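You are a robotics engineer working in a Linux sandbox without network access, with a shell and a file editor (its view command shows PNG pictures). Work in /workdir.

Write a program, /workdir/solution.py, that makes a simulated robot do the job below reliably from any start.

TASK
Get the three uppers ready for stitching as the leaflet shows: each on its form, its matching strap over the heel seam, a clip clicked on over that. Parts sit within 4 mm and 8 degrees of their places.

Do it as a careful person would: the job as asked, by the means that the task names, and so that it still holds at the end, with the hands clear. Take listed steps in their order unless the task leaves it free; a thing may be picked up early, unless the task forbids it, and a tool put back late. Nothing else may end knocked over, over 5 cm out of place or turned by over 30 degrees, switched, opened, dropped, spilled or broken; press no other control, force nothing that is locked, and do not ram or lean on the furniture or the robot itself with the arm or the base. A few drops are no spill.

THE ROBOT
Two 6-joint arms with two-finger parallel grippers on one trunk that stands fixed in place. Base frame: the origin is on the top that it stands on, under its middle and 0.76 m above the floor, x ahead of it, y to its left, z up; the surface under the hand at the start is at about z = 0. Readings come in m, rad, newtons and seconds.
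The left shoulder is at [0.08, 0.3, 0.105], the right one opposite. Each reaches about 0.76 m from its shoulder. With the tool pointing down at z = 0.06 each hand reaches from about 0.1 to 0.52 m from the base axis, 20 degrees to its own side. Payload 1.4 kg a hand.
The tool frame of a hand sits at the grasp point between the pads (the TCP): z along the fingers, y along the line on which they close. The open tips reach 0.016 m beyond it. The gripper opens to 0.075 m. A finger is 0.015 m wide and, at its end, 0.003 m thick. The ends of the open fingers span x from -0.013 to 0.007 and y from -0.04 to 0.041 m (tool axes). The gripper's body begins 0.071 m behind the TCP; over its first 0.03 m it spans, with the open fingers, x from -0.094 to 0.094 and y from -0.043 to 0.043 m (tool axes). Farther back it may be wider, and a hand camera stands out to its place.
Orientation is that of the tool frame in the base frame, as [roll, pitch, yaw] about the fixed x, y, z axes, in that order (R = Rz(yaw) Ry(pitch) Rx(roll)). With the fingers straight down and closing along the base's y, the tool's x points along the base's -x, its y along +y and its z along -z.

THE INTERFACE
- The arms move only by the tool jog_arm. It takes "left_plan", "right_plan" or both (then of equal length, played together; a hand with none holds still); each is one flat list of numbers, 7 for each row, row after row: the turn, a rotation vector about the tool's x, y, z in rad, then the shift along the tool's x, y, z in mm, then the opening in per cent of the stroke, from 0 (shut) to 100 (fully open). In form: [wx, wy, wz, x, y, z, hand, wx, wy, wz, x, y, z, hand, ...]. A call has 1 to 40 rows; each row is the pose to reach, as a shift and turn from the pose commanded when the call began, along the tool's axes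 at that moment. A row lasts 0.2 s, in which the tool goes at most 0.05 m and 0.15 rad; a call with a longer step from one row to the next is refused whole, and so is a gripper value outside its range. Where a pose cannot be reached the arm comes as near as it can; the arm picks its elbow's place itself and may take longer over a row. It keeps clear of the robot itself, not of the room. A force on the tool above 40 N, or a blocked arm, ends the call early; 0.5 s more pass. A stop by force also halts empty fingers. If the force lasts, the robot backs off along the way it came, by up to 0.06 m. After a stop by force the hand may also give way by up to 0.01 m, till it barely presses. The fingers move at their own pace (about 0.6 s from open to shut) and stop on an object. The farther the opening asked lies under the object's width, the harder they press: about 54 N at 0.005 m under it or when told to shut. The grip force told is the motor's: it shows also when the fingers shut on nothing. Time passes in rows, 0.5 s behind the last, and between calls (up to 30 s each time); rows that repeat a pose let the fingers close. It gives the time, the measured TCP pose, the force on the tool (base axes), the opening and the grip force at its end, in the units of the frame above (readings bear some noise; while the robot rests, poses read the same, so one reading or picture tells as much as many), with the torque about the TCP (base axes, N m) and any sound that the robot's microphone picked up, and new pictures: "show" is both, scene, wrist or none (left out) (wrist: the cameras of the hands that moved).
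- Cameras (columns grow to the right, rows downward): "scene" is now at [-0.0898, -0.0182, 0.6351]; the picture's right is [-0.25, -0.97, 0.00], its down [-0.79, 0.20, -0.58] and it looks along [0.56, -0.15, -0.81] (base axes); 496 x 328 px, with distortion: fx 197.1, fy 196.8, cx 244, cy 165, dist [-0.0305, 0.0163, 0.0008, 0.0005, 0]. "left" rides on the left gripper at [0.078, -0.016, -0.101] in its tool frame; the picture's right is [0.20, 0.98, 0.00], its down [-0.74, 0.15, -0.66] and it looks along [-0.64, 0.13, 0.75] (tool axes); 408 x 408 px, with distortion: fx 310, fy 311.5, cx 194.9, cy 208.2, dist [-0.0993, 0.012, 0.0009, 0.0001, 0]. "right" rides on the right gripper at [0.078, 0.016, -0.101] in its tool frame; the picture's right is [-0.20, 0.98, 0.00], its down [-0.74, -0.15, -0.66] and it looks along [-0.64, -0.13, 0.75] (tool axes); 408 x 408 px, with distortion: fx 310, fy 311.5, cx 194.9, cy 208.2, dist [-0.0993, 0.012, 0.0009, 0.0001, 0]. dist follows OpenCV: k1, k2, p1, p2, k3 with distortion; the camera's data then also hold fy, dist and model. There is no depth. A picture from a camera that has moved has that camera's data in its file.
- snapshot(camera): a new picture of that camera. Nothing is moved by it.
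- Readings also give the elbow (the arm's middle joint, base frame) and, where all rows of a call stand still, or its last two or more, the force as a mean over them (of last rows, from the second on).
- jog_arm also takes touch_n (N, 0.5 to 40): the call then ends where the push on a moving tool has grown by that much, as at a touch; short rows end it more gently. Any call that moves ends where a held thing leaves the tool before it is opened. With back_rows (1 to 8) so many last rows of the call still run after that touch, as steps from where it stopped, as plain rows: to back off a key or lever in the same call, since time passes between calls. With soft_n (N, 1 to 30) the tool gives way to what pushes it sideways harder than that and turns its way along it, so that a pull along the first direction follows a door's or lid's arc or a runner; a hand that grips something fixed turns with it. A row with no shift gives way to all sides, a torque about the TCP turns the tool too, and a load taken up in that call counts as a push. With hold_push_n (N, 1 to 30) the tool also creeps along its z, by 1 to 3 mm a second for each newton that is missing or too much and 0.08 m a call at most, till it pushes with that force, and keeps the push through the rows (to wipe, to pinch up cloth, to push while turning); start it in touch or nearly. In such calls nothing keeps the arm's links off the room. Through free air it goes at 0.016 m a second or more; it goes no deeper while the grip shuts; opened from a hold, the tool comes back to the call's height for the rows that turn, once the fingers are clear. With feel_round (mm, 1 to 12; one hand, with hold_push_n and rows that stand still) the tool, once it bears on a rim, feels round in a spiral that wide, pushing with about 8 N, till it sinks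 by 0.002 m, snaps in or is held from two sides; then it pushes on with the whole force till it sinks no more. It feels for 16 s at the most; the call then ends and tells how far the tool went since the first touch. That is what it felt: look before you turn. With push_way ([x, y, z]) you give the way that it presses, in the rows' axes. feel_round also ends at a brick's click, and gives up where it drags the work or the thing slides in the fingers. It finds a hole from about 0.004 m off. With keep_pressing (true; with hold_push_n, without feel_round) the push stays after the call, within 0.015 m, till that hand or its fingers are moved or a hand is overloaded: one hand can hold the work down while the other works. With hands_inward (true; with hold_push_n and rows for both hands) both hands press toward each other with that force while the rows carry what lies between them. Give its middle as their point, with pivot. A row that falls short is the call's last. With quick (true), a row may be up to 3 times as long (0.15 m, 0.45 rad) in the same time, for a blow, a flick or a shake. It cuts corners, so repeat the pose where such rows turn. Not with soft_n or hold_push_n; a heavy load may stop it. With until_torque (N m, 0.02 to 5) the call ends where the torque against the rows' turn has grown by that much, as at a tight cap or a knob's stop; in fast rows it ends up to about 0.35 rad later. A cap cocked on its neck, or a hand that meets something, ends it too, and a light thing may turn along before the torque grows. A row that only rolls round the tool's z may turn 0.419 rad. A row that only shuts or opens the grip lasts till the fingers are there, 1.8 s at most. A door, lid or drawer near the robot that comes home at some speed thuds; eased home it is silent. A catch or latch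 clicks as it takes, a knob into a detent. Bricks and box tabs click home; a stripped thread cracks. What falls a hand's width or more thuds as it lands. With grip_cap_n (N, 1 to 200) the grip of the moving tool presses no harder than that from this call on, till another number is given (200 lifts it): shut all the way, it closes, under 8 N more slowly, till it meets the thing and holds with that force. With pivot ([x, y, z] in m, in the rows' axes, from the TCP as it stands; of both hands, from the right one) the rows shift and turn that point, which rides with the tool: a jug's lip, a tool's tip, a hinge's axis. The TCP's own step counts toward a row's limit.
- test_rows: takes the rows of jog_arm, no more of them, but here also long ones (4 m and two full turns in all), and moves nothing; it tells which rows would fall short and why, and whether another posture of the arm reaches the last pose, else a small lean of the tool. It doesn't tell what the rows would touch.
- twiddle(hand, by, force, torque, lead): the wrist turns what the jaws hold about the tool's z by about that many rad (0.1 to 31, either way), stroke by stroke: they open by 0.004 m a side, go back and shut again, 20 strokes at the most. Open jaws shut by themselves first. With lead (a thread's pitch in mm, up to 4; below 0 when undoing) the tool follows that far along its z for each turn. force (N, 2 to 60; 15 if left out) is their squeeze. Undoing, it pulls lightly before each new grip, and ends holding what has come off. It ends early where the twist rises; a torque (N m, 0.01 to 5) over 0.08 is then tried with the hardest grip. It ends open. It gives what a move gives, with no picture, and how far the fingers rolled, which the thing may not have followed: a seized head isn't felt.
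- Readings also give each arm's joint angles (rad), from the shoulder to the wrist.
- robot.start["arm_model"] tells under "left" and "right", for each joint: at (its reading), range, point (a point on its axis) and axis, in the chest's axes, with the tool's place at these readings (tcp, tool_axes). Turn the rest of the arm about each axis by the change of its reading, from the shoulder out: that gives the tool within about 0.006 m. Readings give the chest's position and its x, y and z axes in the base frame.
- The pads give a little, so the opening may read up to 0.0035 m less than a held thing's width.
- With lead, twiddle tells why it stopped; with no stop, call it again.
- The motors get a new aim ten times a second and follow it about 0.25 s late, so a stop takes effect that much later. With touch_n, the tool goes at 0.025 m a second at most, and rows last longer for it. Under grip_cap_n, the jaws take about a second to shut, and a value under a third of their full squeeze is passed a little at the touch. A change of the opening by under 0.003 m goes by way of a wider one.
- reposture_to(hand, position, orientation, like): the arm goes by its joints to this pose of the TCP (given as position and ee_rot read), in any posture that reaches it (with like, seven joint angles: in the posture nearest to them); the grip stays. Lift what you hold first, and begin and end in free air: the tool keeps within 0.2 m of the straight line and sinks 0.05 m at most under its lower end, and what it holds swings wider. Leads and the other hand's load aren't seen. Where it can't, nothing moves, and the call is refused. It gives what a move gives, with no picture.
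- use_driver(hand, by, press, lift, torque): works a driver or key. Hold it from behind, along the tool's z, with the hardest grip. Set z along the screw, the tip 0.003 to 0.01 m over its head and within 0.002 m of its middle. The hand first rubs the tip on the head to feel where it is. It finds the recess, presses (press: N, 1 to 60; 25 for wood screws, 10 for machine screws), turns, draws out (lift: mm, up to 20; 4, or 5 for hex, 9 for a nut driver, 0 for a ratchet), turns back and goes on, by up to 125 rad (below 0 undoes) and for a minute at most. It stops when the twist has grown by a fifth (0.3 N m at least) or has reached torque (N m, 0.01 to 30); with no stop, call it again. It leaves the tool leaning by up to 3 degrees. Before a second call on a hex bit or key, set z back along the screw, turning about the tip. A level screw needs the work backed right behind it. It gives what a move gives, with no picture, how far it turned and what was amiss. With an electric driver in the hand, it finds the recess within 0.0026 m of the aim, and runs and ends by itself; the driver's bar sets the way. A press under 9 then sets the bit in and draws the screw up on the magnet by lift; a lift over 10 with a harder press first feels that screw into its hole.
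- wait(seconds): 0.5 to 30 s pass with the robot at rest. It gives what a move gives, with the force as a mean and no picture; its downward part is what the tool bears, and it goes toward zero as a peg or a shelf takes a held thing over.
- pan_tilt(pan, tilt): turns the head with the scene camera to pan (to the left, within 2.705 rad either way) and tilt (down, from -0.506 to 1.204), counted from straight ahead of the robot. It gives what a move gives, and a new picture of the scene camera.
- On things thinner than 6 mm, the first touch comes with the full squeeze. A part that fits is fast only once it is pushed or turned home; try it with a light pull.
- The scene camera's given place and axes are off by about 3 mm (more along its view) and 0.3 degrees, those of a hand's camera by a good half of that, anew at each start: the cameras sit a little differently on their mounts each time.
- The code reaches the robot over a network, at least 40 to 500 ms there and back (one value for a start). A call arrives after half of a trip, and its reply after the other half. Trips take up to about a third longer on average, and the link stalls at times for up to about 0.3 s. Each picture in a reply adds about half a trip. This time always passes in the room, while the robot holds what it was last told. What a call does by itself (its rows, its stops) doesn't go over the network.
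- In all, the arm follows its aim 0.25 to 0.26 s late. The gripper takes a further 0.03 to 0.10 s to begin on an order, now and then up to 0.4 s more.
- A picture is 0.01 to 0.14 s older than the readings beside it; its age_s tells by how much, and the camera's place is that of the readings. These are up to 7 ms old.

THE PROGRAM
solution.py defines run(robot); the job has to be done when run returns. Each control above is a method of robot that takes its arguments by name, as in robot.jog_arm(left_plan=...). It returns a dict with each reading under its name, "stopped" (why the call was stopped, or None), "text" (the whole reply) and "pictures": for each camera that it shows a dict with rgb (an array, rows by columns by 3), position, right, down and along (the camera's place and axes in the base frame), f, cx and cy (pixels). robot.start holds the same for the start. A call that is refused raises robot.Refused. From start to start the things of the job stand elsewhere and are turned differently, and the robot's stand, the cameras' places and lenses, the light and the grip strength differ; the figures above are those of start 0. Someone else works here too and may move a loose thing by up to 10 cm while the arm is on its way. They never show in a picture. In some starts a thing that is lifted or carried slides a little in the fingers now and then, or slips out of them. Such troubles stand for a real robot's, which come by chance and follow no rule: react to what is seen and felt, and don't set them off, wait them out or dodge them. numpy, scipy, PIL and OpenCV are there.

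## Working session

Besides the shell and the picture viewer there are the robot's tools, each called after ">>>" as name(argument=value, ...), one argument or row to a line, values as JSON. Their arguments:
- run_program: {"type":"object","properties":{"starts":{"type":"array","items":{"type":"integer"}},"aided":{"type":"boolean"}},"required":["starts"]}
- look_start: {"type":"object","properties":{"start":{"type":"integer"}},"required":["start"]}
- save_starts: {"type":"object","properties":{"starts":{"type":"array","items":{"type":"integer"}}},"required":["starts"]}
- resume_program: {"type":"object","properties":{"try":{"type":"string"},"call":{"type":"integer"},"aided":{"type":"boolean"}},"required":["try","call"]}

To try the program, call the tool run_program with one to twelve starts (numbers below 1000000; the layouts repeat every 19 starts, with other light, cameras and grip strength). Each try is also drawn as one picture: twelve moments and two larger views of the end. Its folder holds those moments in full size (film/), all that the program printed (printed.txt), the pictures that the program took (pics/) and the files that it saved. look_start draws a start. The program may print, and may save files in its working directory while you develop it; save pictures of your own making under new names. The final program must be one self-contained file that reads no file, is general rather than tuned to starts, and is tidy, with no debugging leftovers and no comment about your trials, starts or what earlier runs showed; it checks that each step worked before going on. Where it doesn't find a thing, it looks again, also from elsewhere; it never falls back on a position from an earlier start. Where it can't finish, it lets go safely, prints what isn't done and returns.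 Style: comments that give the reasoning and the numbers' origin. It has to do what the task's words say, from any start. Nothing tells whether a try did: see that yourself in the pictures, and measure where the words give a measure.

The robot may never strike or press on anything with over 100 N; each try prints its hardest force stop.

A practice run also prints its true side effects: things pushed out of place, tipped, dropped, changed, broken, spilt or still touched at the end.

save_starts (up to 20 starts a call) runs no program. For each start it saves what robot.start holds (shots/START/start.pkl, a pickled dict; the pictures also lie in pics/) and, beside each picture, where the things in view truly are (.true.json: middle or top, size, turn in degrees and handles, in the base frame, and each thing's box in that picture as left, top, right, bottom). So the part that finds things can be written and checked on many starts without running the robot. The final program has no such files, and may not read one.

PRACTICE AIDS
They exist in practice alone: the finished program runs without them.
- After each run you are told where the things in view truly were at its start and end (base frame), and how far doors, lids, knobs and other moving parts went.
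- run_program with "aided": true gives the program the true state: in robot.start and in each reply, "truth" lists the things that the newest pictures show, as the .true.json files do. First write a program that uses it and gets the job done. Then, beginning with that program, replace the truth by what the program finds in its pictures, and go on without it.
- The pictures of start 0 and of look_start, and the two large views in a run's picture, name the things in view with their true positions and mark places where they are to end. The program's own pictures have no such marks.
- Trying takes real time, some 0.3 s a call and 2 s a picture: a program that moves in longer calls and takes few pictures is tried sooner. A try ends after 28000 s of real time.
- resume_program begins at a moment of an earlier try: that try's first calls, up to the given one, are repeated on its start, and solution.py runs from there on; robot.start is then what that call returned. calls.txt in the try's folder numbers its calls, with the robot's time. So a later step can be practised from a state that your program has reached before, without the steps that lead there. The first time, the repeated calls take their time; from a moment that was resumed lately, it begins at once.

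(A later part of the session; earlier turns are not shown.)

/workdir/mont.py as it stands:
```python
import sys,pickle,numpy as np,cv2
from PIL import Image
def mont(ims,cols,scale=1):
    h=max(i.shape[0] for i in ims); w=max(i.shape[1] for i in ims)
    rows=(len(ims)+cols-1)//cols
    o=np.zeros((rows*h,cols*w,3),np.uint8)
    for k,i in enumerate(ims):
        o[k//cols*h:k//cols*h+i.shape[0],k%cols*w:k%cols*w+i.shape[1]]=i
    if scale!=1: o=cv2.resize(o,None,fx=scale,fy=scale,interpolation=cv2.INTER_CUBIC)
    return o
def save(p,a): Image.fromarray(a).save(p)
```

>>> run_program(
  starts=[0,1,2,6,9,14],
)

```text
start 0: the program ran to its end; ended at 548 s after 304 calls; force stops 0; side effects: hs clip is still touched; picture: runs/018_start0/film.png
truly, at the start (base frame, m): red moulded upper middle [0.389, -0.581, 0.027], turned -158.0 degrees; red folded strap middle [0.25, -0.627, 0.043], turned -94.0 degrees; black moulded upper middle [0.319, 0.006, 0.028], turned -88.0 degrees; black folded strap middle [0.257, -0.534, 0.043], turned -94.0 degrees; blue moulded upper middle [0.364, 0.168, 0.029], turned -85.0 degrees; blue folded strap middle [0.253, -0.581, 0.043], turned -94.0 degrees; binding clip middle [0.207, -0.53, 0.04], turned -94.0 degrees; binding clip middle [0.204, -0.577, 0.04], turned -94.0 degrees; binding clip middle [0.2, -0.624, 0.04], turned -94.0 degrees; gel heel pad middle [0.375, 0.47, 0.018], turned -90.0 degrees; leaflet middle [0.598, -0.216, 0.135], turned -88.0 degrees; white bow middle [0.45, 0.475, 0.005], turned -82.0 degrees; parts rest middle [0.3, 0.512, 0.008], turned -90.0 degrees; right insole middle [0.295, 0.55, 0.017], turned -90.0 degrees; strap holder middle [0.228, -0.579, 0.032],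 turned -94.0 degrees; right cup sole middle [0.3, 0.647, 0.007], turned -88.0 degrees
truly, at the end (base frame, m): red moulded upper middle [0.342, -0.115, 0.039], turned -90.0 degrees; red folded strap middle [0.228, -0.116, 0.046], turned -89.0 degrees; black moulded upper middle [0.343, -0.229, 0.04], turned -90.0 degrees; blue moulded upper middle [0.347, -0.345, 0.041], turned -90.0 degrees; blue folded strap middle [0.226, -0.343, 0.049], turned -90.0 degrees; binding clip middle [0.205, -0.528, 0.073], turned -94.0 degrees; binding clip middle [0.203, -0.577, 0.04], turned -94.0 degrees; strap holder middle [0.228, -0.579, 0.032], turned -94.0 degrees; forefoot cushion middle [0.313, 0.47, 0.017], turned -90.0 degrees; steel shank middle [0.24, 0.47, 0.017], turned -90.0 degrees; gel heel pad middle [0.375, 0.47, 0.018], turned -90.0 degrees; parts rest middle [0.3, 0.512, 0.008], turned -90.0 degrees; white bow middle [0.45, 0.475, 0.005], turned -82.0 degrees
ValueError: The truth value of an array with more than one element is ambiguous. Use a.any() or a.all()
Trouble: no grip gets the black strap from where it is to its place. | Trouble: no grip gets the black strap from where it is to its place. | Trouble: no grip gets the black strap from where it is to its place. | Trouble: no grip gets the black strap from where it is to its place. | Trouble: no grip gets the black strap from where it is to its place. | Not done GIVEN UP the black strap over its seam

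start 1: the program ran to its end; ended at 1278 s after 297 calls; force stops 0; side effects: none; picture: runs/018_start1/film.png
truly, at the start (base frame, m): red moulded upper middle [0.467, -0.684, 0.027], turned 173.0 degrees; black moulded upper middle [0.351, -0.07, 0.028], turned -89.0 degrees; black folded strap middle [0.249, -0.622, 0.043], turned -55.0 degrees; blue moulded upper middle [0.195, 0.117, 0.029], turned 61.0 degrees; blue folded strap middle [0.276, -0.66, 0.043], turned -55.0 degrees; binding clip middle [0.208, -0.651, 0.04], turned -55.0 degrees; binding clip middle [0.235, -0.689, 0.04], turned -55.0 degrees; binding clip middle [0.262, -0.728, 0.04], turned -55.0 degrees; gel heel pad middle [0.375, 0.37, 0.018], turned -90.0 degrees; white bow middle [0.45, 0.375, 0.005], turned -82.0 degrees; forefoot cushion middle [0.313, 0.37, 0.017], turned -90.0 degrees; parts rest middle [0.3, 0.412, 0.008], turned -90.0 degrees; leaflet middle [0.593, -0.297, 0.135], turned -89.0 degrees; steel shank middle [0.24, 0.37, 0.017], turned -90.0 degrees; right insole middle [0.295, 0.45, 0.017], turned -90.0 degrees; low heel middle [0.458, 0.547, 0.007], turned -86.0 degrees
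truly, at the end (base frame, m): red moulded upper middle [0.341, -0.216, 0.039], turned -90.0 degrees; red folded strap middle [0.343, -0.333, 0.034], turned -101.0 degrees; black moulded upper middle [0.344, -0.33, 0.04], turned -90.0 degrees; black folded strap middle [0.219, -0.328, 0.035], turned -94.0 degrees; blue moulded upper middle [0.348, -0.445, 0.041], turned -90.0 degrees; blue folded strap middle [0.276, -0.66, 0.043], turned -55.0 degrees; binding clip middle [0.208, -0.651, 0.04], turned -55.0 degrees; binding clip middle [0.235, -0.689, 0.04], turned -55.0 degrees; binding clip middle [0.262, -0.728, 0.04], turned -55.0 degrees; right insole middle [0.295, 0.45, 0.017], turned -90.0 degrees; parts rest middle [0.3, 0.412, 0.008], turned -90.0 degrees; forefoot cushion middle [0.313, 0.37, 0.017], turned -90.0 degrees; gel heel pad middle [0.375, 0.37, 0.018], turned -90.0 degrees; strap holder middle [0.255, -0.675, 0.032], turned -55.0 degrees; white bow middle [0.45, 0.375, 0.005], turned -82.0 degrees; low heel middle [0.458, 0.547, 0.007], turned -86.0 degrees
Trouble: no grip gets the black strap from where it is to its place. | Trouble: no grip gets the black strap from where it is to its place. | Trouble: no grip gets the black strap from where it is to its place. | Trouble: no grip gets the black strap from where it is to its place. | Not done GIVEN UP the black strap over its seam | Not done: the blue strap over its seam; a clip on the red upper; a cli

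start 2: the program ran to its end; ended at 492 s after 254 calls; force stops 0; side effects: hs clip is still touched; picture: runs/018_start2/film.png
truly, at the start (base frame, m): red moulded upper middle [0.405, -0.665, 0.027], turned -177.0 degrees; black moulded upper middle [0.313, -0.087, 0.028], turned -87.0 degrees; blue moulded upper middle [0.298, 0.133, 0.029], turned -148.0 degrees; binding clip middle [0.217, -0.646, 0.04], turned -61.0 degrees; binding clip middle [0.24, -0.687, 0.04], turned -61.0 degrees; binding clip middle [0.262, -0.729, 0.04], turned -61.0 degrees; gel heel pad middle [0.375, 0.37, 0.018], turned -90.0 degrees; white bow middle [0.45, 0.375, 0.005], turned -82.0 degrees; forefoot cushion middle [0.313, 0.37, 0.017], turned -90.0 degrees; parts rest middle [0.3, 0.412, 0.008], turned -90.0 degrees; leaflet middle [0.594, -0.36, 0.135], turned -88.0 degrees; steel shank middle [0.24, 0.37, 0.017], turned -90.0 degrees; right insole middle [0.295, 0.45, 0.017], turned -90.0 degrees; low heel middle [0.458, 0.547, 0.007], turned -86.0 degrees; right cup sole middle [0.3, 0.547, 0.007], turned -88.0 degrees; strap holder middle [0.262, -0.675, 0.032], turned -61.0 degrees
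truly, at the end (base frame, m): red moulded upper middle [0.341, -0.216, 0.039], turned -90.0 degrees; red folded strap middle [0.299, -0.271, 0.017], turned -90.0 degrees; black moulded upper middle [0.345, -0.33, 0.04], turned -90.0 degrees; black folded strap middle [0.227, -0.329, 0.047], turned -90.0 degrees; blue moulded upper middle [0.349, -0.445, 0.041], turned -90.0 degrees; blue folded strap middle [0.228, -0.445, 0.049], turned -90.0 degrees; binding clip middle [0.217, -0.646, 0.069], turned -61.0 degrees; binding clip middle [0.24, -0.687, 0.04], turned -61.0 degrees; binding clip middle [0.262, -0.729, 0.04], turned -61.0 degrees; strap holder middle [0.262, -0.675, 0.032], turned -61.0 degrees; right insole middle [0.295, 0.45, 0.017], turned -90.0 degrees; parts rest middle [0.3, 0.412, 0.008], turned -90.0 degrees; forefoot cushion middle [0.313, 0.37, 0.017], turned -90.0 degrees; steel shank middle [0.24, 0.37, 0.017], turned -90.0 degrees; gel heel pad middle [0.375, 0.37, 0.018], turned -90.0 degrees; low heel middle [0.458, 0.547, 0.007], turned -86.0 degrees
ValueError: The truth value of an array with more than one element is ambiguous. Use a.any() or a.all()
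Trouble: no grip gets the red strap from where it is to its place. | Trouble: no grip gets the red strap from where it is to its place. | Trouble: no grip gets the red strap from where it is to its place. | Trouble: no grip gets the red strap from where it is to its place. | Not done GIVEN UP the red strap over its seam | black strap has left the fingers.

start 6: the program ran to its end; ended at 2145 s after 630 calls; force stops 0; side effects: none; picture: runs/018_start6/film.png
truly, at the start (base frame, m): red moulded upper middle [0.477, -0.633, 0.027], turned -174.0 degrees; red folded strap middle [0.309, -0.676, 0.043], turned -82.0 degrees; black moulded upper middle [0.349, -0.042, 0.028], turned -90.0 degrees; black folded strap middle [0.295, -0.583, 0.043], turned -82.0 degrees; blue moulded upper middle [0.223, 0.15, 0.029], turned -129.0 degrees; blue folded strap middle [0.302, -0.629, 0.043], turned -82.0 degrees; binding clip middle [0.246, -0.59, 0.04], turned -82.0 degrees; binding clip middle [0.253, -0.636, 0.04], turned -82.0 degrees; binding clip middle [0.259, -0.683, 0.04], turned -82.0 degrees; gel heel pad middle [0.375, 0.42, 0.018], turned -90.0 degrees; white bow middle [0.45, 0.425, 0.005], turned -82.0 degrees; forefoot cushion middle [0.313, 0.42, 0.017], turned -90.0 degrees; leaflet middle [0.606, -0.266, 0.135], turned -90.0 degrees; parts rest middle [0.3, 0.462, 0.008], turned -90.0 degrees; right insole middle [0.295, 0.5, 0.017], turned -90.0 degrees; right cup sole middle [0.3, 0.597, 0.007], turned -88.0 degrees
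truly, at the end (base frame, m): red moulded upper middle [0.341, -0.165, 0.039], turned -90.0 degrees; red folded strap middle [0.226, -0.168, 0.046], turned -89.0 degrees; black moulded upper middle [0.345, -0.28, 0.04], turned -90.0 degrees; black folded strap middle [0.285, -0.289, 0.032], turned 121.0 degrees; blue moulded upper middle [0.349, -0.395, 0.041], turned -90.0 degrees; blue folded strap middle [0.221, -0.394, 0.035], turned -91.0 degrees; binding clip middle [0.246, -0.591, 0.04], turned -82.0 degrees; binding clip middle [0.253, -0.637, 0.04], turned -82.0 degrees; binding clip middle [0.26, -0.683, 0.04], turned -82.0 degrees; forefoot cushion middle [0.313, 0.42, 0.017], turned -90.0 degrees; parts rest middle [0.3, 0.462, 0.008], turned -90.0 degrees; steel shank middle [0.24, 0.42, 0.017], turned -90.0 degrees; gel heel pad middle [0.375, 0.42, 0.018], turned -90.0 degrees; strap holder middle [0.277, -0.633, 0.032], turned -82.0 degrees; white bow middle [0.45, 0.425, 0.005], turned -82.0 degrees; leaflet middle [0.606, -0.266, 0.135], turned -90.0 degrees
Trouble: no grip gets the blue strap from where it is to its place. | Trouble: no grip gets the blue strap from where it is to its place. | Trouble: no grip gets the blue strap from where it is to its place. | Trouble: no grip gets the blue strap from where it is to its place. | Not done GIVEN UP the blue strap over its seam | Not done: a clip on the red upper; a clip on the black upper; a clip o

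start 9: the program ran to its end; ended at 599 s after 362 calls; force stops 0; side effects: hs clip is still touched; picture: runs/018_start9/film.png
truly, at the start (base frame, m): red moulded upper middle [0.484, -0.551, 0.027], turned -179.0 degrees; red folded strap middle [0.271, -0.555, 0.043], turned -68.0 degrees; black moulded upper middle [0.336, 0.01, 0.028], turned -86.0 degrees; blue moulded upper middle [0.288, 0.151, 0.029], turned -101.0 degrees; blue folded strap middle [0.254, -0.512, 0.043], turned -68.0 degrees; binding clip middle [0.19, -0.487, 0.04], turned -68.0 degrees; binding clip middle [0.207, -0.53, 0.04], turned -68.0 degrees; binding clip middle [0.225, -0.574, 0.04], turned -68.0 degrees; gel heel pad middle [0.375, 0.47, 0.018], turned -90.0 degrees; white bow middle [0.45, 0.475, 0.005], turned -82.0 degrees; leaflet middle [0.598, -0.194, 0.135], turned -88.0 degrees; parts rest middle [0.3, 0.512, 0.008], turned -90.0 degrees; strap holder middle [0.23, -0.521, 0.032], turned -68.0 degrees
truly, at the end (base frame, m): red moulded upper middle [0.341, -0.114, 0.039], turned -90.0 degrees; red folded strap middle [0.227, -0.116, 0.046], turned -89.0 degrees; black moulded upper middle [0.345, -0.23, 0.04], turned -90.0 degrees; black folded strap middle [0.228, -0.229, 0.047], turned -90.0 degrees; blue moulded upper middle [0.347, -0.345, 0.041], turned -90.0 degrees; blue folded strap middle [0.226, -0.343, 0.049], turned -92.0 degrees; binding clip middle [0.19, -0.486, 0.07], turned -66.0 degrees; binding clip middle [0.207, -0.53, 0.04], turned -68.0 degrees; binding clip middle [0.225, -0.574, 0.04], turned -68.0 degrees; strap holder middle [0.231, -0.521, 0.032], turned -68.0 degrees; parts rest middle [0.3, 0.512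, 0.008], turned -90.0 degrees; white bow middle [0.45, 0.475, 0.005], turned -82.0 degrees
ValueError: The truth value of an array with more than one element is ambiguous. Use a.any() or a.all()
black strap has left the fingers. | blue strap has left the fingers.

start 14: the program ran to its end; ended at 978 s after 539 calls; force stops 0; side effects: hs clip is still touched; picture: runs/018_start14/film.png
truly, at the start (base frame, m): red folded strap middle [0.186, -0.662, 0.043], turned -127.0 degrees; black moulded upper middle [0.199, -0.025, 0.028], turned -74.0 degrees; black folded strap middle [0.243, -0.586, 0.043], turned -127.0 degrees; blue moulded upper middle [0.133, 0.143, 0.029], turned 109.0 degrees; blue folded strap middle [0.214, -0.624, 0.043], turned -127.0 degrees; binding clip middle [0.202, -0.556, 0.04], turned -127.0 degrees; binding clip middle [0.174, -0.594, 0.04], turned -127.0 degrees; binding clip middle [0.146, -0.632, 0.04], turned -127.0 degrees; leaflet middle [0.551, -0.243, 0.135], turned -92.0 degrees; white bow middle [0.4, 0.425, 0.005], turned -82.0 degrees; gel heel pad middle [0.325, 0.42, 0.018], turned -90.0 degrees; forefoot cushion middle [0.263, 0.42, 0.017], turned -90.0 degrees; parts rest middle [0.25, 0.462, 0.008], turned -90.0 degrees; right insole middle [0.245, 0.5, 0.017], turned -90.0 degrees; right cup sole middle [0.25, 0.597, 0.007], turned -88.0 degrees; strap holder middle [0.194, -0.609, 0.032], turned -127.0 degrees
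truly, at the end (base frame, m): red moulded upper middle [0.29, -0.165, 0.039], turned -90.0 degrees; red folded strap middle [0.176, -0.166, 0.046], turned -89.0 degrees; black moulded upper middle [0.293, -0.279, 0.04], turned -90.0 degrees; black folded strap middle [0.175, -0.281, 0.047], turned -87.0 degrees; blue moulded upper middle [0.298, -0.394, 0.041], turned -90.0 degrees; binding clip middle [0.202, -0.556, 0.071], turned -127.0 degrees; binding clip middle [0.174, -0.594, 0.04], turned -127.0 degrees; binding clip middle [0.146, -0.632, 0.04], turned -127.0 degrees; strap holder middle [0.194, -0.609, 0.032], turned -127.0 degrees; gel heel pad middle [0.325, 0.42, 0.018], turned -90.0 degrees; right insole middle [0.245, 0.5, 0.017], turned -90.0 degrees; forefoot cushion middle [0.263, 0.42, 0.017], turned -90.0 degrees; parts rest middle [0.25, 0.462, 0.008], turned -90.0 degrees; white bow middle [0.4, 0.425, 0.005], turned -82.0 degrees; steel shank middle [0.19, 0.42, 0.017], turned -90.0 degrees; right cup sole middle [0.25, 0.597, 0.007], turned -88.0 degrees
ValueError: The truth value of an array with more than one element is ambiguous. Use a.any() or a.all()
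Trouble: no grip gets the blue strap from where it is to its place. | Trouble: no grip gets the blue strap from where it is to its place. | Trouble: no grip gets the blue strap from where it is to its place. | Trouble: no grip gets the blue strap from where it is to its place. | Trouble: no grip gets the blue strap from where it is to its place. | Not done GIVEN UP the blue strap over its seam
```

```bash
cd /workdir; cat > ev2.sh <<'EOF'
#!/bin/bash
# recovery story of a run
awk '/FORCED|left the fingers/{on=1} on' runs/$1/trace.txt | grep "^## \(take\|put\|Trouble\|FORCED\|Not\|let\|insp\)\|search" | sed 's/  */ /g; s/## //; s/Trouble: the/!/; s/from where it is to its place//' | uniq -c | sed 's/^ *1 //' | cut -c1-${2:-170}
EOF
chmod +x ev2.sh; for s in 0 1 2; do echo == $s; ./ev2.sh 018_start$s; done
```

```text
== 0
FORCED drop black strap row 14
! black strap has left the fingers.
 search60 c237 black strap True 21s 0/0 0/0 28/39 24/35 22/32 29/38 None [ 256.4 -217.3 34. 76.2 -53.6 -54.2] sig 0.4
 search62 c239 black strap True 21s 0/0 0/0 8/9 0/0 12/16 9/18 None [ 264.4 -185.5 38. -72.9 18.4 2.1] sig 6.0
take black strap right W60r-17s0 from None [ 264.4 -185.5 38. -72.9 18.4 2.1]
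 search65 c242 black strap True 21s 0/0 0/0 24/49 11/34 24/39 15/27 None [ 278. -210.1 27. 79.1 83.5 70.7] sig 6.0
! black strap has moved.
      9 Trouble: no grip gets the black strap .
Not done GIVEN UP the black strap over its seam
take blue strap right A10 from holder [ 257.6 -579. 63.7 0.3 0. -94.4]
put blue strap on blue upper [ 230.4 -340.6 70.2 -0.2 0. -90. ] tilt 0
let go blue strap off [ 0.2 -0. 0.8 0. 0.1 0.1]
inspect blue upper [-0.1 0.4 0. 0. 0. -0.3] blue strap [-0.4 0.7 -1.4 0.1 0.5 0.3]
take clip right A10 from holder [ 210.4 -528.2 39.6 0.3 -1.7 -92.8]
== 1
FORCED drop red strap row 15
! red strap has left the fingers.
 search44 c150 red strap False 23s 0/0 0/0 14/41 25/50 15/35 19/55
 search46 c152 red strap False 21s 0/0 0/0 12/51 31/55 8/50 43/75
 search58 c174 red strap False 23s 0/0 0/0 6/46 11/33 12/31 5/29
! red strap is nowhere to be seen.
 search71 c201 red strap True 21s 0/0 0/0 12/39 58/80 25/34 39/59 None [ 323.8 -320.5 34.9 -21.4 -86.9 -26.9] sig 0.4
 search73 c203 red strap True 21s 0/0 0/0 61/79 36/61 81/81 58/63 None [ 323.5 -322.8 36.4 -14.5 -86.8 -31.7] sig 6.0
take red strap right B75r34s-0low from None [ 323.5 -322.8 36.4 -14.5 -86.8 -31.7]
! red strap has moved.
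take red strap right B75r34s-19low from None [ 324.6 -319.3 35.4 -1.9 -89. -45.8]
Trouble: jog_arm was refused: row 1 steps farther than a row can; nothing moved.
take red strap right A-75r17s20low from None [ 325.2 -316.8 31.3 -6.1 -84.8 -37.6]
 search79 c215 red strap False 21s 0/0 0/0 20/53 16/49 11/45 21/48
! red strap is not where it was.
 search82 c220 red strap True 20s 0/0 0/0 15/40 23/41 32/43 17/38 None [ 323.3 -327.9 32.5 90.3 -69.9 -48. ] sig 6.0
 search84 c222 red strap True 21s 0/0 0/0 18/33 19/33 23/47 25/47 None [ 323.3 -322.4 33.9 62.2 -77.2 -79.4] sig 0.4
      4 Trouble: no grip gets the red strap .
Not done GIVEN UP the red strap over its seam
take black strap right A15 from holder [ 246.6 -622.3 63.4 1.1 -0.1 -55. ]
put black strap on black upper [ 223.9 -329.9 68.4 -0.1 0.1 -90.1] tilt 0
FORCED drop black strap row 16
! black strap has left the fingers.
 search90 c238 black strap True 21s 0/0 0/0 15/17 12/22 11/18 10/14 None [ 246.6 -340.3 16.7 -60.2 86.2 -82.2] sig 0.4
 search92 c240 black strap False 21s 0/0 0/0 6/10 6/10 6/8 3/3
 search94 c242 black strap False 20s 0/0 0/0
 search97 c246 black strap True 23s 0/0 0/0 8/29 11/41 15/59 12/21 None [ 317.3 -347.9 69.6 86.8 69.4 58.3] sig 6.0
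 search99 c248 black strap False 23s 0/0 0/0 3/10 6/14 3/12 3/19
 search101 c250 black strap False 22s 2/12 3/32 2/26 2/10
 search104 c254 black strap False 20s 1/4 4/6 0/1
 search106 c256 black strap False 20s 11/11 12/15 0/5 26/56 0/0 2/4
 search109 c260 black strap False 19s 0/0 0/0 2/25 1/14 0/23 4/18
 search111 c262 black strap False 20s 0/0 0/0 0/11 1/18 6/19 5/33
 search115 c268 black strap False 14s 0/0 0/0 0/0 0/0 0/0 0/0 0/0 0/0 0/0 0/0
 search117 c270 black strap False 20s 0/0 0/0 3/41 4/38 3/35 4/36
 search120 c274 black strap False 20s 0/0 0/0 17/56 13/58 19/62 18/58
 search122 c276 black strap False 20s 0/0 0/0 0/2 8/8 5/9 0/3
 search125 c280 black strap False 21s 0/13 4/18 0/23 4/19 0/11 4/18 3/20 6/27 0/36 5/18
 search128 c284 black strap False 20s 0/0 0/0 18/43 6/38 12/36 13/49
 search131 c288 black strap False 15s
 search134 c292 black strap True 19s 13/15 1/5 21/50 5/6 18/39 7/8 None [ 280.3 -687.9 12. 102.4 20.4 13.6] sig 6.0
 search136 c294 black strap True 20s 0/0 2/3 3/23 6/18 7/8 6/13 None [ 306.4 -682.5 28.3 88.5 69.8 49. ] sig 6.0
     10 Trouble: no grip gets the black strap .
Not done GIVEN UP the black strap over its seam
Not done: the blue strap over its seam; a clip on the red upper; a clip on the black upper; a clip on the blue upper; the last look at all three.
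== 2
FORCED drop red strap row 21
! red strap has left the fingers.
 search45 c136 red strap True 21s 0/0 0/0 50/52 50/52 52/54 52/53 None [ 275.7 -271.3 18.4 69.6 -69.5 -69.1] sig 0.4
 search47 c138 red strap True 22s 0/0 0/0 44/54 44/54 68/82 75/81 None [ 277.6 -269.4 18.4 67.8 -69.7 -70.8] sig 0.4
      9 Trouble: no grip gets the red strap .
Not done GIVEN UP the red strap over its seam
take black strap right A15 from holder [ 261.2 -622.7 63.7 1.1 -0.2 -61.4]
put black strap on black upper [ 226.1 -329.7 68.4 -0.1 -0. -90. ] tilt 0
FORCED drop black strap row 0
! black strap has left the fingers.
 search53 c159 black strap True 22s 45/46 35/45 1/1 0/0 20/39 19/46 21/42 20/37 holder [ 261.5 -623.6 63.6 -0.6 -0.1 119.4] sig 0.3
 search55 c161 black strap True 22s 50/50 24/24 0/0 0/0 21/44 19/44 17/20 17/28 holder [ 261.3 -622.7 63.7 -0.1 -0. -60.9] sig 0.3
take black strap right A15 from holder [ 261.3 -622.7 63.7 -0.1 -0. -60.9]
put black strap on black upper [ 226.1 -329.7 68.4 -0.1 -0. -90. ] tilt 0
let go black strap off [ 0.2 -0.5 0.7 -0.3 0.2 -0. ]
inspect black upper [-0.1 1.5 0. 0. 0. -0.1] black strap [-0.8 0.6 -1.2 0.2 0.7 0.9]
take blue strap right A10 from holder [ 284.3 -665.1 63.9 -0.1 0.1 -61.3]
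put blue strap on blue upper [ 226.5 -445. 70.2 -0.1 -0. -90.2] tilt 0
let go blue strap off [ 0.9 0.1 0.8 0.2 0.1 -0.1]
inspect blue upper [ 0. 2.1 0. 0. 0. -0.1] blue strap [-0.3 0.9 -0.7 0.2 0.3 -0.3]
take clip right W-5 from holder [ 215.9 -647.7 39.6 0.4 -1.5 -59.7]
```

```bash
cd /workdir && for s in 6 9 14; do echo == $s; ./ev2.sh 018_start$s 150 | grep -v "False\|inspect\|let go"; done; python3 off.py 018_start0 60 62 65; cp v/a.png v/a0.png;  python3 off.py 018_start1 71 84 90; cp v/a.png v/a1.png; python3 off.py 018_start2 45 47 53;  cp v/a.png v/a2.png; python3 -c "
from PIL import Image; import numpy as np
Image.fromarray(np.vstack([np.array(Image.open(f'v/a{k}.png')) for k in range(3)])).resize((1530,1530),Image.LANCZOS).save('v/a.png')"
```

```text
== 6
FORCED drop red strap row 10
! red strap has left the fingers.
 search45 c145 red strap True 22s 0/0 0/0 48/55 54/59 43/48 30/46 None [ 386.2 -390.5 33.9 71.2 65.5 65.1] sig 0.4
! red strap is nowhere to be seen.
! red strap is nowhere to be seen.
 search95 c244 red strap True 20s 0/0 0/0 49/52 32/41 40/53 46/51 None [ 386.8 -390.3 34.1 70.2 65.8 66.8] sig 0.4
! red strap is nowhere to be seen.
 search120 c293 red strap True 21s 0/0 0/0 74/77 78/81 41/44 31/36 None [ 387. -390.1 33.7 70.4 66.1 65.9] sig 0.4
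! red strap is nowhere to be seen.
 search145 c342 red strap True 24s 0/0 0/0 46/59 24/41 23/42 35/49 None [ 387.1 -389.2 33.6 69.4 65.8 66.5] sig 0.4
 search147 c344 red strap True 23s 0/0 0/0 36/48 10/40 21/36 13/36 None [ 385.8 -388. 34. 68.6 68.6 70. ] sig 0.4
take red strap right V105r0s0low from None [ 385.8 -388. 34. 68.6 68.6 70. ]
put red strap on None [ 115.9 -517.2 6.5 68.2 -68.2 -70. ] tilt 0
take red strap right V50 from None [ 115.9 -517.2 6.5 68.2 -68.2 -70. ]
put red strap on holder [ 310.2 -674.7 63.6 -0. -0.3 98.3] tilt 0
take red strap right B10 from holder [ 312.1 -673.9 63.9 -0. -0.2 98.4]
put red strap on red upper [ 229.1 -162.1 66.8 -0.1 0. -89.8] tilt 0
take black strap right A10 from holder [ 297.9 -581.1 64. 0.6 -0.4 -81.2]
put black strap on black upper [ 229.7 -277.2 68.5 -0.2 0. -90.3] tilt 0
FORCED drop black strap row 13
! black strap has left the fingers.
 search170 c497 black strap True 20s 0/0 0/0 47/57 18/38 55/55 9/29 None [ 306.8 -275.9 31.4 54.7 92.9 89.3] sig 6.0
 search182 c511 black strap True 19s 0/0 0/0 2/16 1/2 7/12 1/12 None [ 282.2 -323.6 11.7 100.6 48.9 37.1] sig 6.0
 search197 c529 black strap True 22s 0/0 0/0 10/10 21/22 7/7 0/2 None [ 284.3 -433.4 34.4 88. 9.4 9.8] sig 0.4
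! black strap is nowhere to be seen.
 search245 c595 black strap True 22s 0/0 0/0 6/16 19/27 7/11 10/27 None [ 286.5 -288.8 34.3 80.1 -44.2 -45.7] sig 0.4
 search247 c597 black strap True 21s 0/0 0/0 8/9 3/18 10/10 6/21 None [ 313.7 -241.4 45.8 -1.6 -106.1 -141.5] sig 6.0
take black strap right V45 from None [ 313.7 -241.4 45.8 -1.6 -106.1 -141.5]
 search250 c600 black strap True 19s 0/0 0/0 49/49 49/49 48/48 48/48 None [ 288.8 -286.5 34.2 79.2 -45.1 -46.1] sig 0.4
! black strap has moved.
      8 Trouble: no grip gets the black strap .
Not done GIVEN UP the black strap over its seam
take blue strap right A15 from holder [ 305. -628.4 64. 0.5 -0.3 -81.6]
put blue strap on blue upper [ 230. -392.5 70.2 -0.2 0. -90.5] tilt 0
FORCED drop blue strap row 11
! blue strap has left the fingers.
 search256 c627 blue strap True 22s 0/0 0/0 14/24 14/14 14/15 10/19 None [ 254.2 -389.8 16.8 -73.2 68.3 -64.8] sig 0.4
 search258 c629 blue strap True 26s 0/0 0/0 6/6 14/27 3/4 20/31 None [ 222.9 -400.1 29.5 -11. -103.3 130.7] sig 6.0
     10 Trouble: no grip gets the blue strap .
Not done GIVEN UP the blue strap over its seam
Not done: a clip on the red upper; a clip on the black upper; a clip on the blue upper; the last look at all three.
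== 9
FORCED drop black strap row 0
! black strap has left the fingers.
 search58 c244 black strap True 22s 54/54 36/36 0/0 1/1 21/44 20/43 24/28 31/46 holder [ 235.1 -465.9 63.4 0.3 0.2 -66.8] sig 0.3
 search60 c246 black strap True 23s 50/50 35/35 0/0 0/0 11/17 27/50 21/44 20/24 holder [ 234.8 -466. 63.4 0.9 0.2 -67.5] sig 0.3
take black strap right A10 from holder [ 234.8 -466. 63.4 0.9 0.2 -67.5]
put black strap on black upper [ 223.3 -226.3 68.1 0.1 0.2 -89.7] tilt 0
take blue strap right A10 from holder [ 252.2 -511.2 63.2 0.5 0.3 -67.5]
put blue strap on blue upper [ 223.2 -342. 69.6 0.1 0.2 -89.4] tilt 0
FORCED drop blue strap row 1
! blue strap has left the fingers.
 search73 c304 blue strap True 22s 52/54 36/43 3/3 2/2 36/63 13/70 17/51 11/43 holder [ 254.2 -513.2 63.1 0.3 0.3 -68.1] sig 0.3
 search75 c306 blue strap True 21s 51/51 24/42 0/0 0/0 29/77 13/65 27/60 20/61 holder [ 253.6 -512.4 63.1 -0.3 0.1 -68.1] sig 0.3
take blue strap right A15 from holder [ 253.6 -512.4 63.1 -0.3 0.1 -68.1]
put blue strap on blue upper [ 222.9 -342.1 69.6 0.1 0.2 -89.4] tilt 0
take clip right A10 from holder [ 188.3 -486.1 38.9 0.6 -1.2 -65.4]
== 14
! red upper has left the fingers.
 search31 c109 red upper True 2s 20/22 21/24 10/16 10/18 None [ 473.6 -609.1 0. -0. 0. -147.3] sig 0.3
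take red upper right h16 from None [ 473.6 -609.1 0. -0. 0. -147.3]
put red upper on board [ 295.7 -163.4 12.1 -0. 0.1 -90. ] tilt 0
 search40 c148 holder True 4s 78/112 68/134 74/107 78/112 45/126 None [ 197.2 -608.7 -0.1 0.1 0.2 -126.7] sig 0.3
 search41 c148 red strap True 0s 43/43 holder [ 189.1 -661.7 63.4 0.4 -0. -126.4] sig 0.3
 search42 c148 black strap True 0s 53/53 holder [ 245.9 -585.8 63.7 -0. -0.3 -126.8] sig 0.3
 search43 c148 blue strap True 0s 47/48 holder [ 217.4 -623.8 63.6 0. 0.1 -126. ] sig 0.3
take red strap right B-10 from holder [ 189.1 -661.7 63.4 0.4 -0. -126.4]
put red strap on red upper [ 179.5 -161. 66.8 -0. 0.1 -89.8] tilt 0
FORCED drop red strap row 20
! red strap has left the fingers.
 search49 c171 red strap True 22s 0/0 0/0 56/63 56/64 56/64 51/62 None [ 228.4 -207.4 18.7 65.7 -72.8 -74.1] sig 0.4
 search51 c173 red strap True 21s 0/0 0/0 46/51 45/51 45/49 43/51 None [ 230.3 -208.7 18.7 65.7 -71.9 -73. ] sig 0.4
take red strap right W-90r0s0low from None [ 230.3 -208.7 18.7 65.7 -71.9 -73. ]
put red strap on None [308.8 -37.4 6.5 51.6 -89.3 -91.7] tilt 0
take red strap right V50 from None [308.8 -37.4 6.5 51.6 -89.3 -91.7]
! right hand has met something.
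take red strap right V70 from None [308.6 -37.9 6.6 54.5 -89.3 -90.8]
put red strap on None [308.7 -37.3 6.5 51.6 -89.3 -91.7] tilt 0
take red strap right V70 from None [308.7 -37.3 6.5 51.6 -89.3 -91.7]
put red strap on holder [ 191.1 -661.6 63.7 -0. 0.1 53.5] tilt 0
take red strap right B10 from holder [ 190.8 -661.9 63.7 -0.1 0. 53.1]
put red strap on red upper [ 179.6 -161.6 66.8 -0. 0.1 -89.7] tilt 0
take red upper right h8 from board [ 295. -161. 12.6 -1.1 0. -90.1]
put red upper on board [ 295.5 -164. 12.1 -0. 0.1 -90. ] tilt 0
take black strap right B10 from holder [ 246.8 -584.5 63.6 0.3 -0.7 -127.1]
put black strap on black upper [ 179.6 -276.4 68.3 -0. 0.1 -90.5] tilt 0
FORCED drop black strap row 1
! black strap has left the fingers.
 search86 c442 black strap True 20s 55/55 31/31 0/0 0/0 4/6 5/7 8/9 7/9 holder [ 247.5 -585.4 63.4 0. -0.4 -127.7] sig 0.3
 search88 c444 black strap True 21s 49/49 21/21 0/0 0/0 27/51 22/48 19/46 18/30 holder [ 247.9 -585.1 63.4 -0.1 -0.1 -127.5] sig 0.3
take black strap right B10 from holder [ 247.9 -585.1 63.4 -0.1 -0.1 -127.5]
put black strap on black upper [ 179.6 -276.3 68.3 -0. 0.1 -90.5] tilt 0
take blue strap right B0 from holder [ 219.8 -623. 63.7 -0.4 -0.6 -126.4]
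put blue strap on blue upper [ 179.9 -391.9 69.7 0. 0.1 -90.1] tilt 0
FORCED drop blue strap row 14
! blue strap has left the fingers.
 search102 c500 blue strap True 20s 0/0 0/0 34/49 32/50 25/41 33/52 None [ 150.8 -373.5 16.5 -92.7 4.3 -4.1] sig 0.4
 search104 c502 blue strap True 19s 0/0 0/0 29/45 26/46 35/46 32/44 None [ 152.1 -373.1 14.1 -102.3 -4.8 -14.7] sig 6.0
take blue strap right V-120r34s-0low from None [ 152.1 -373.1 14.1 -102.3 -4.8 -14.7]
 search108 c507 blue strap True 22s 0/0 0/0 32/62 39/66 28/46 37/76 None [ 155.3 -372.5 16.5 -92.8 -3.8 3.7] sig 0.4
! fingers closed to 0.0 mm on the blue strap.
      9 Trouble: no grip gets the blue strap .
Not done GIVEN UP the blue strap over its seam
take clip right A10 from holder [ 205.7 -556.3 39.1 1.9 -2.1 -127.5]
```

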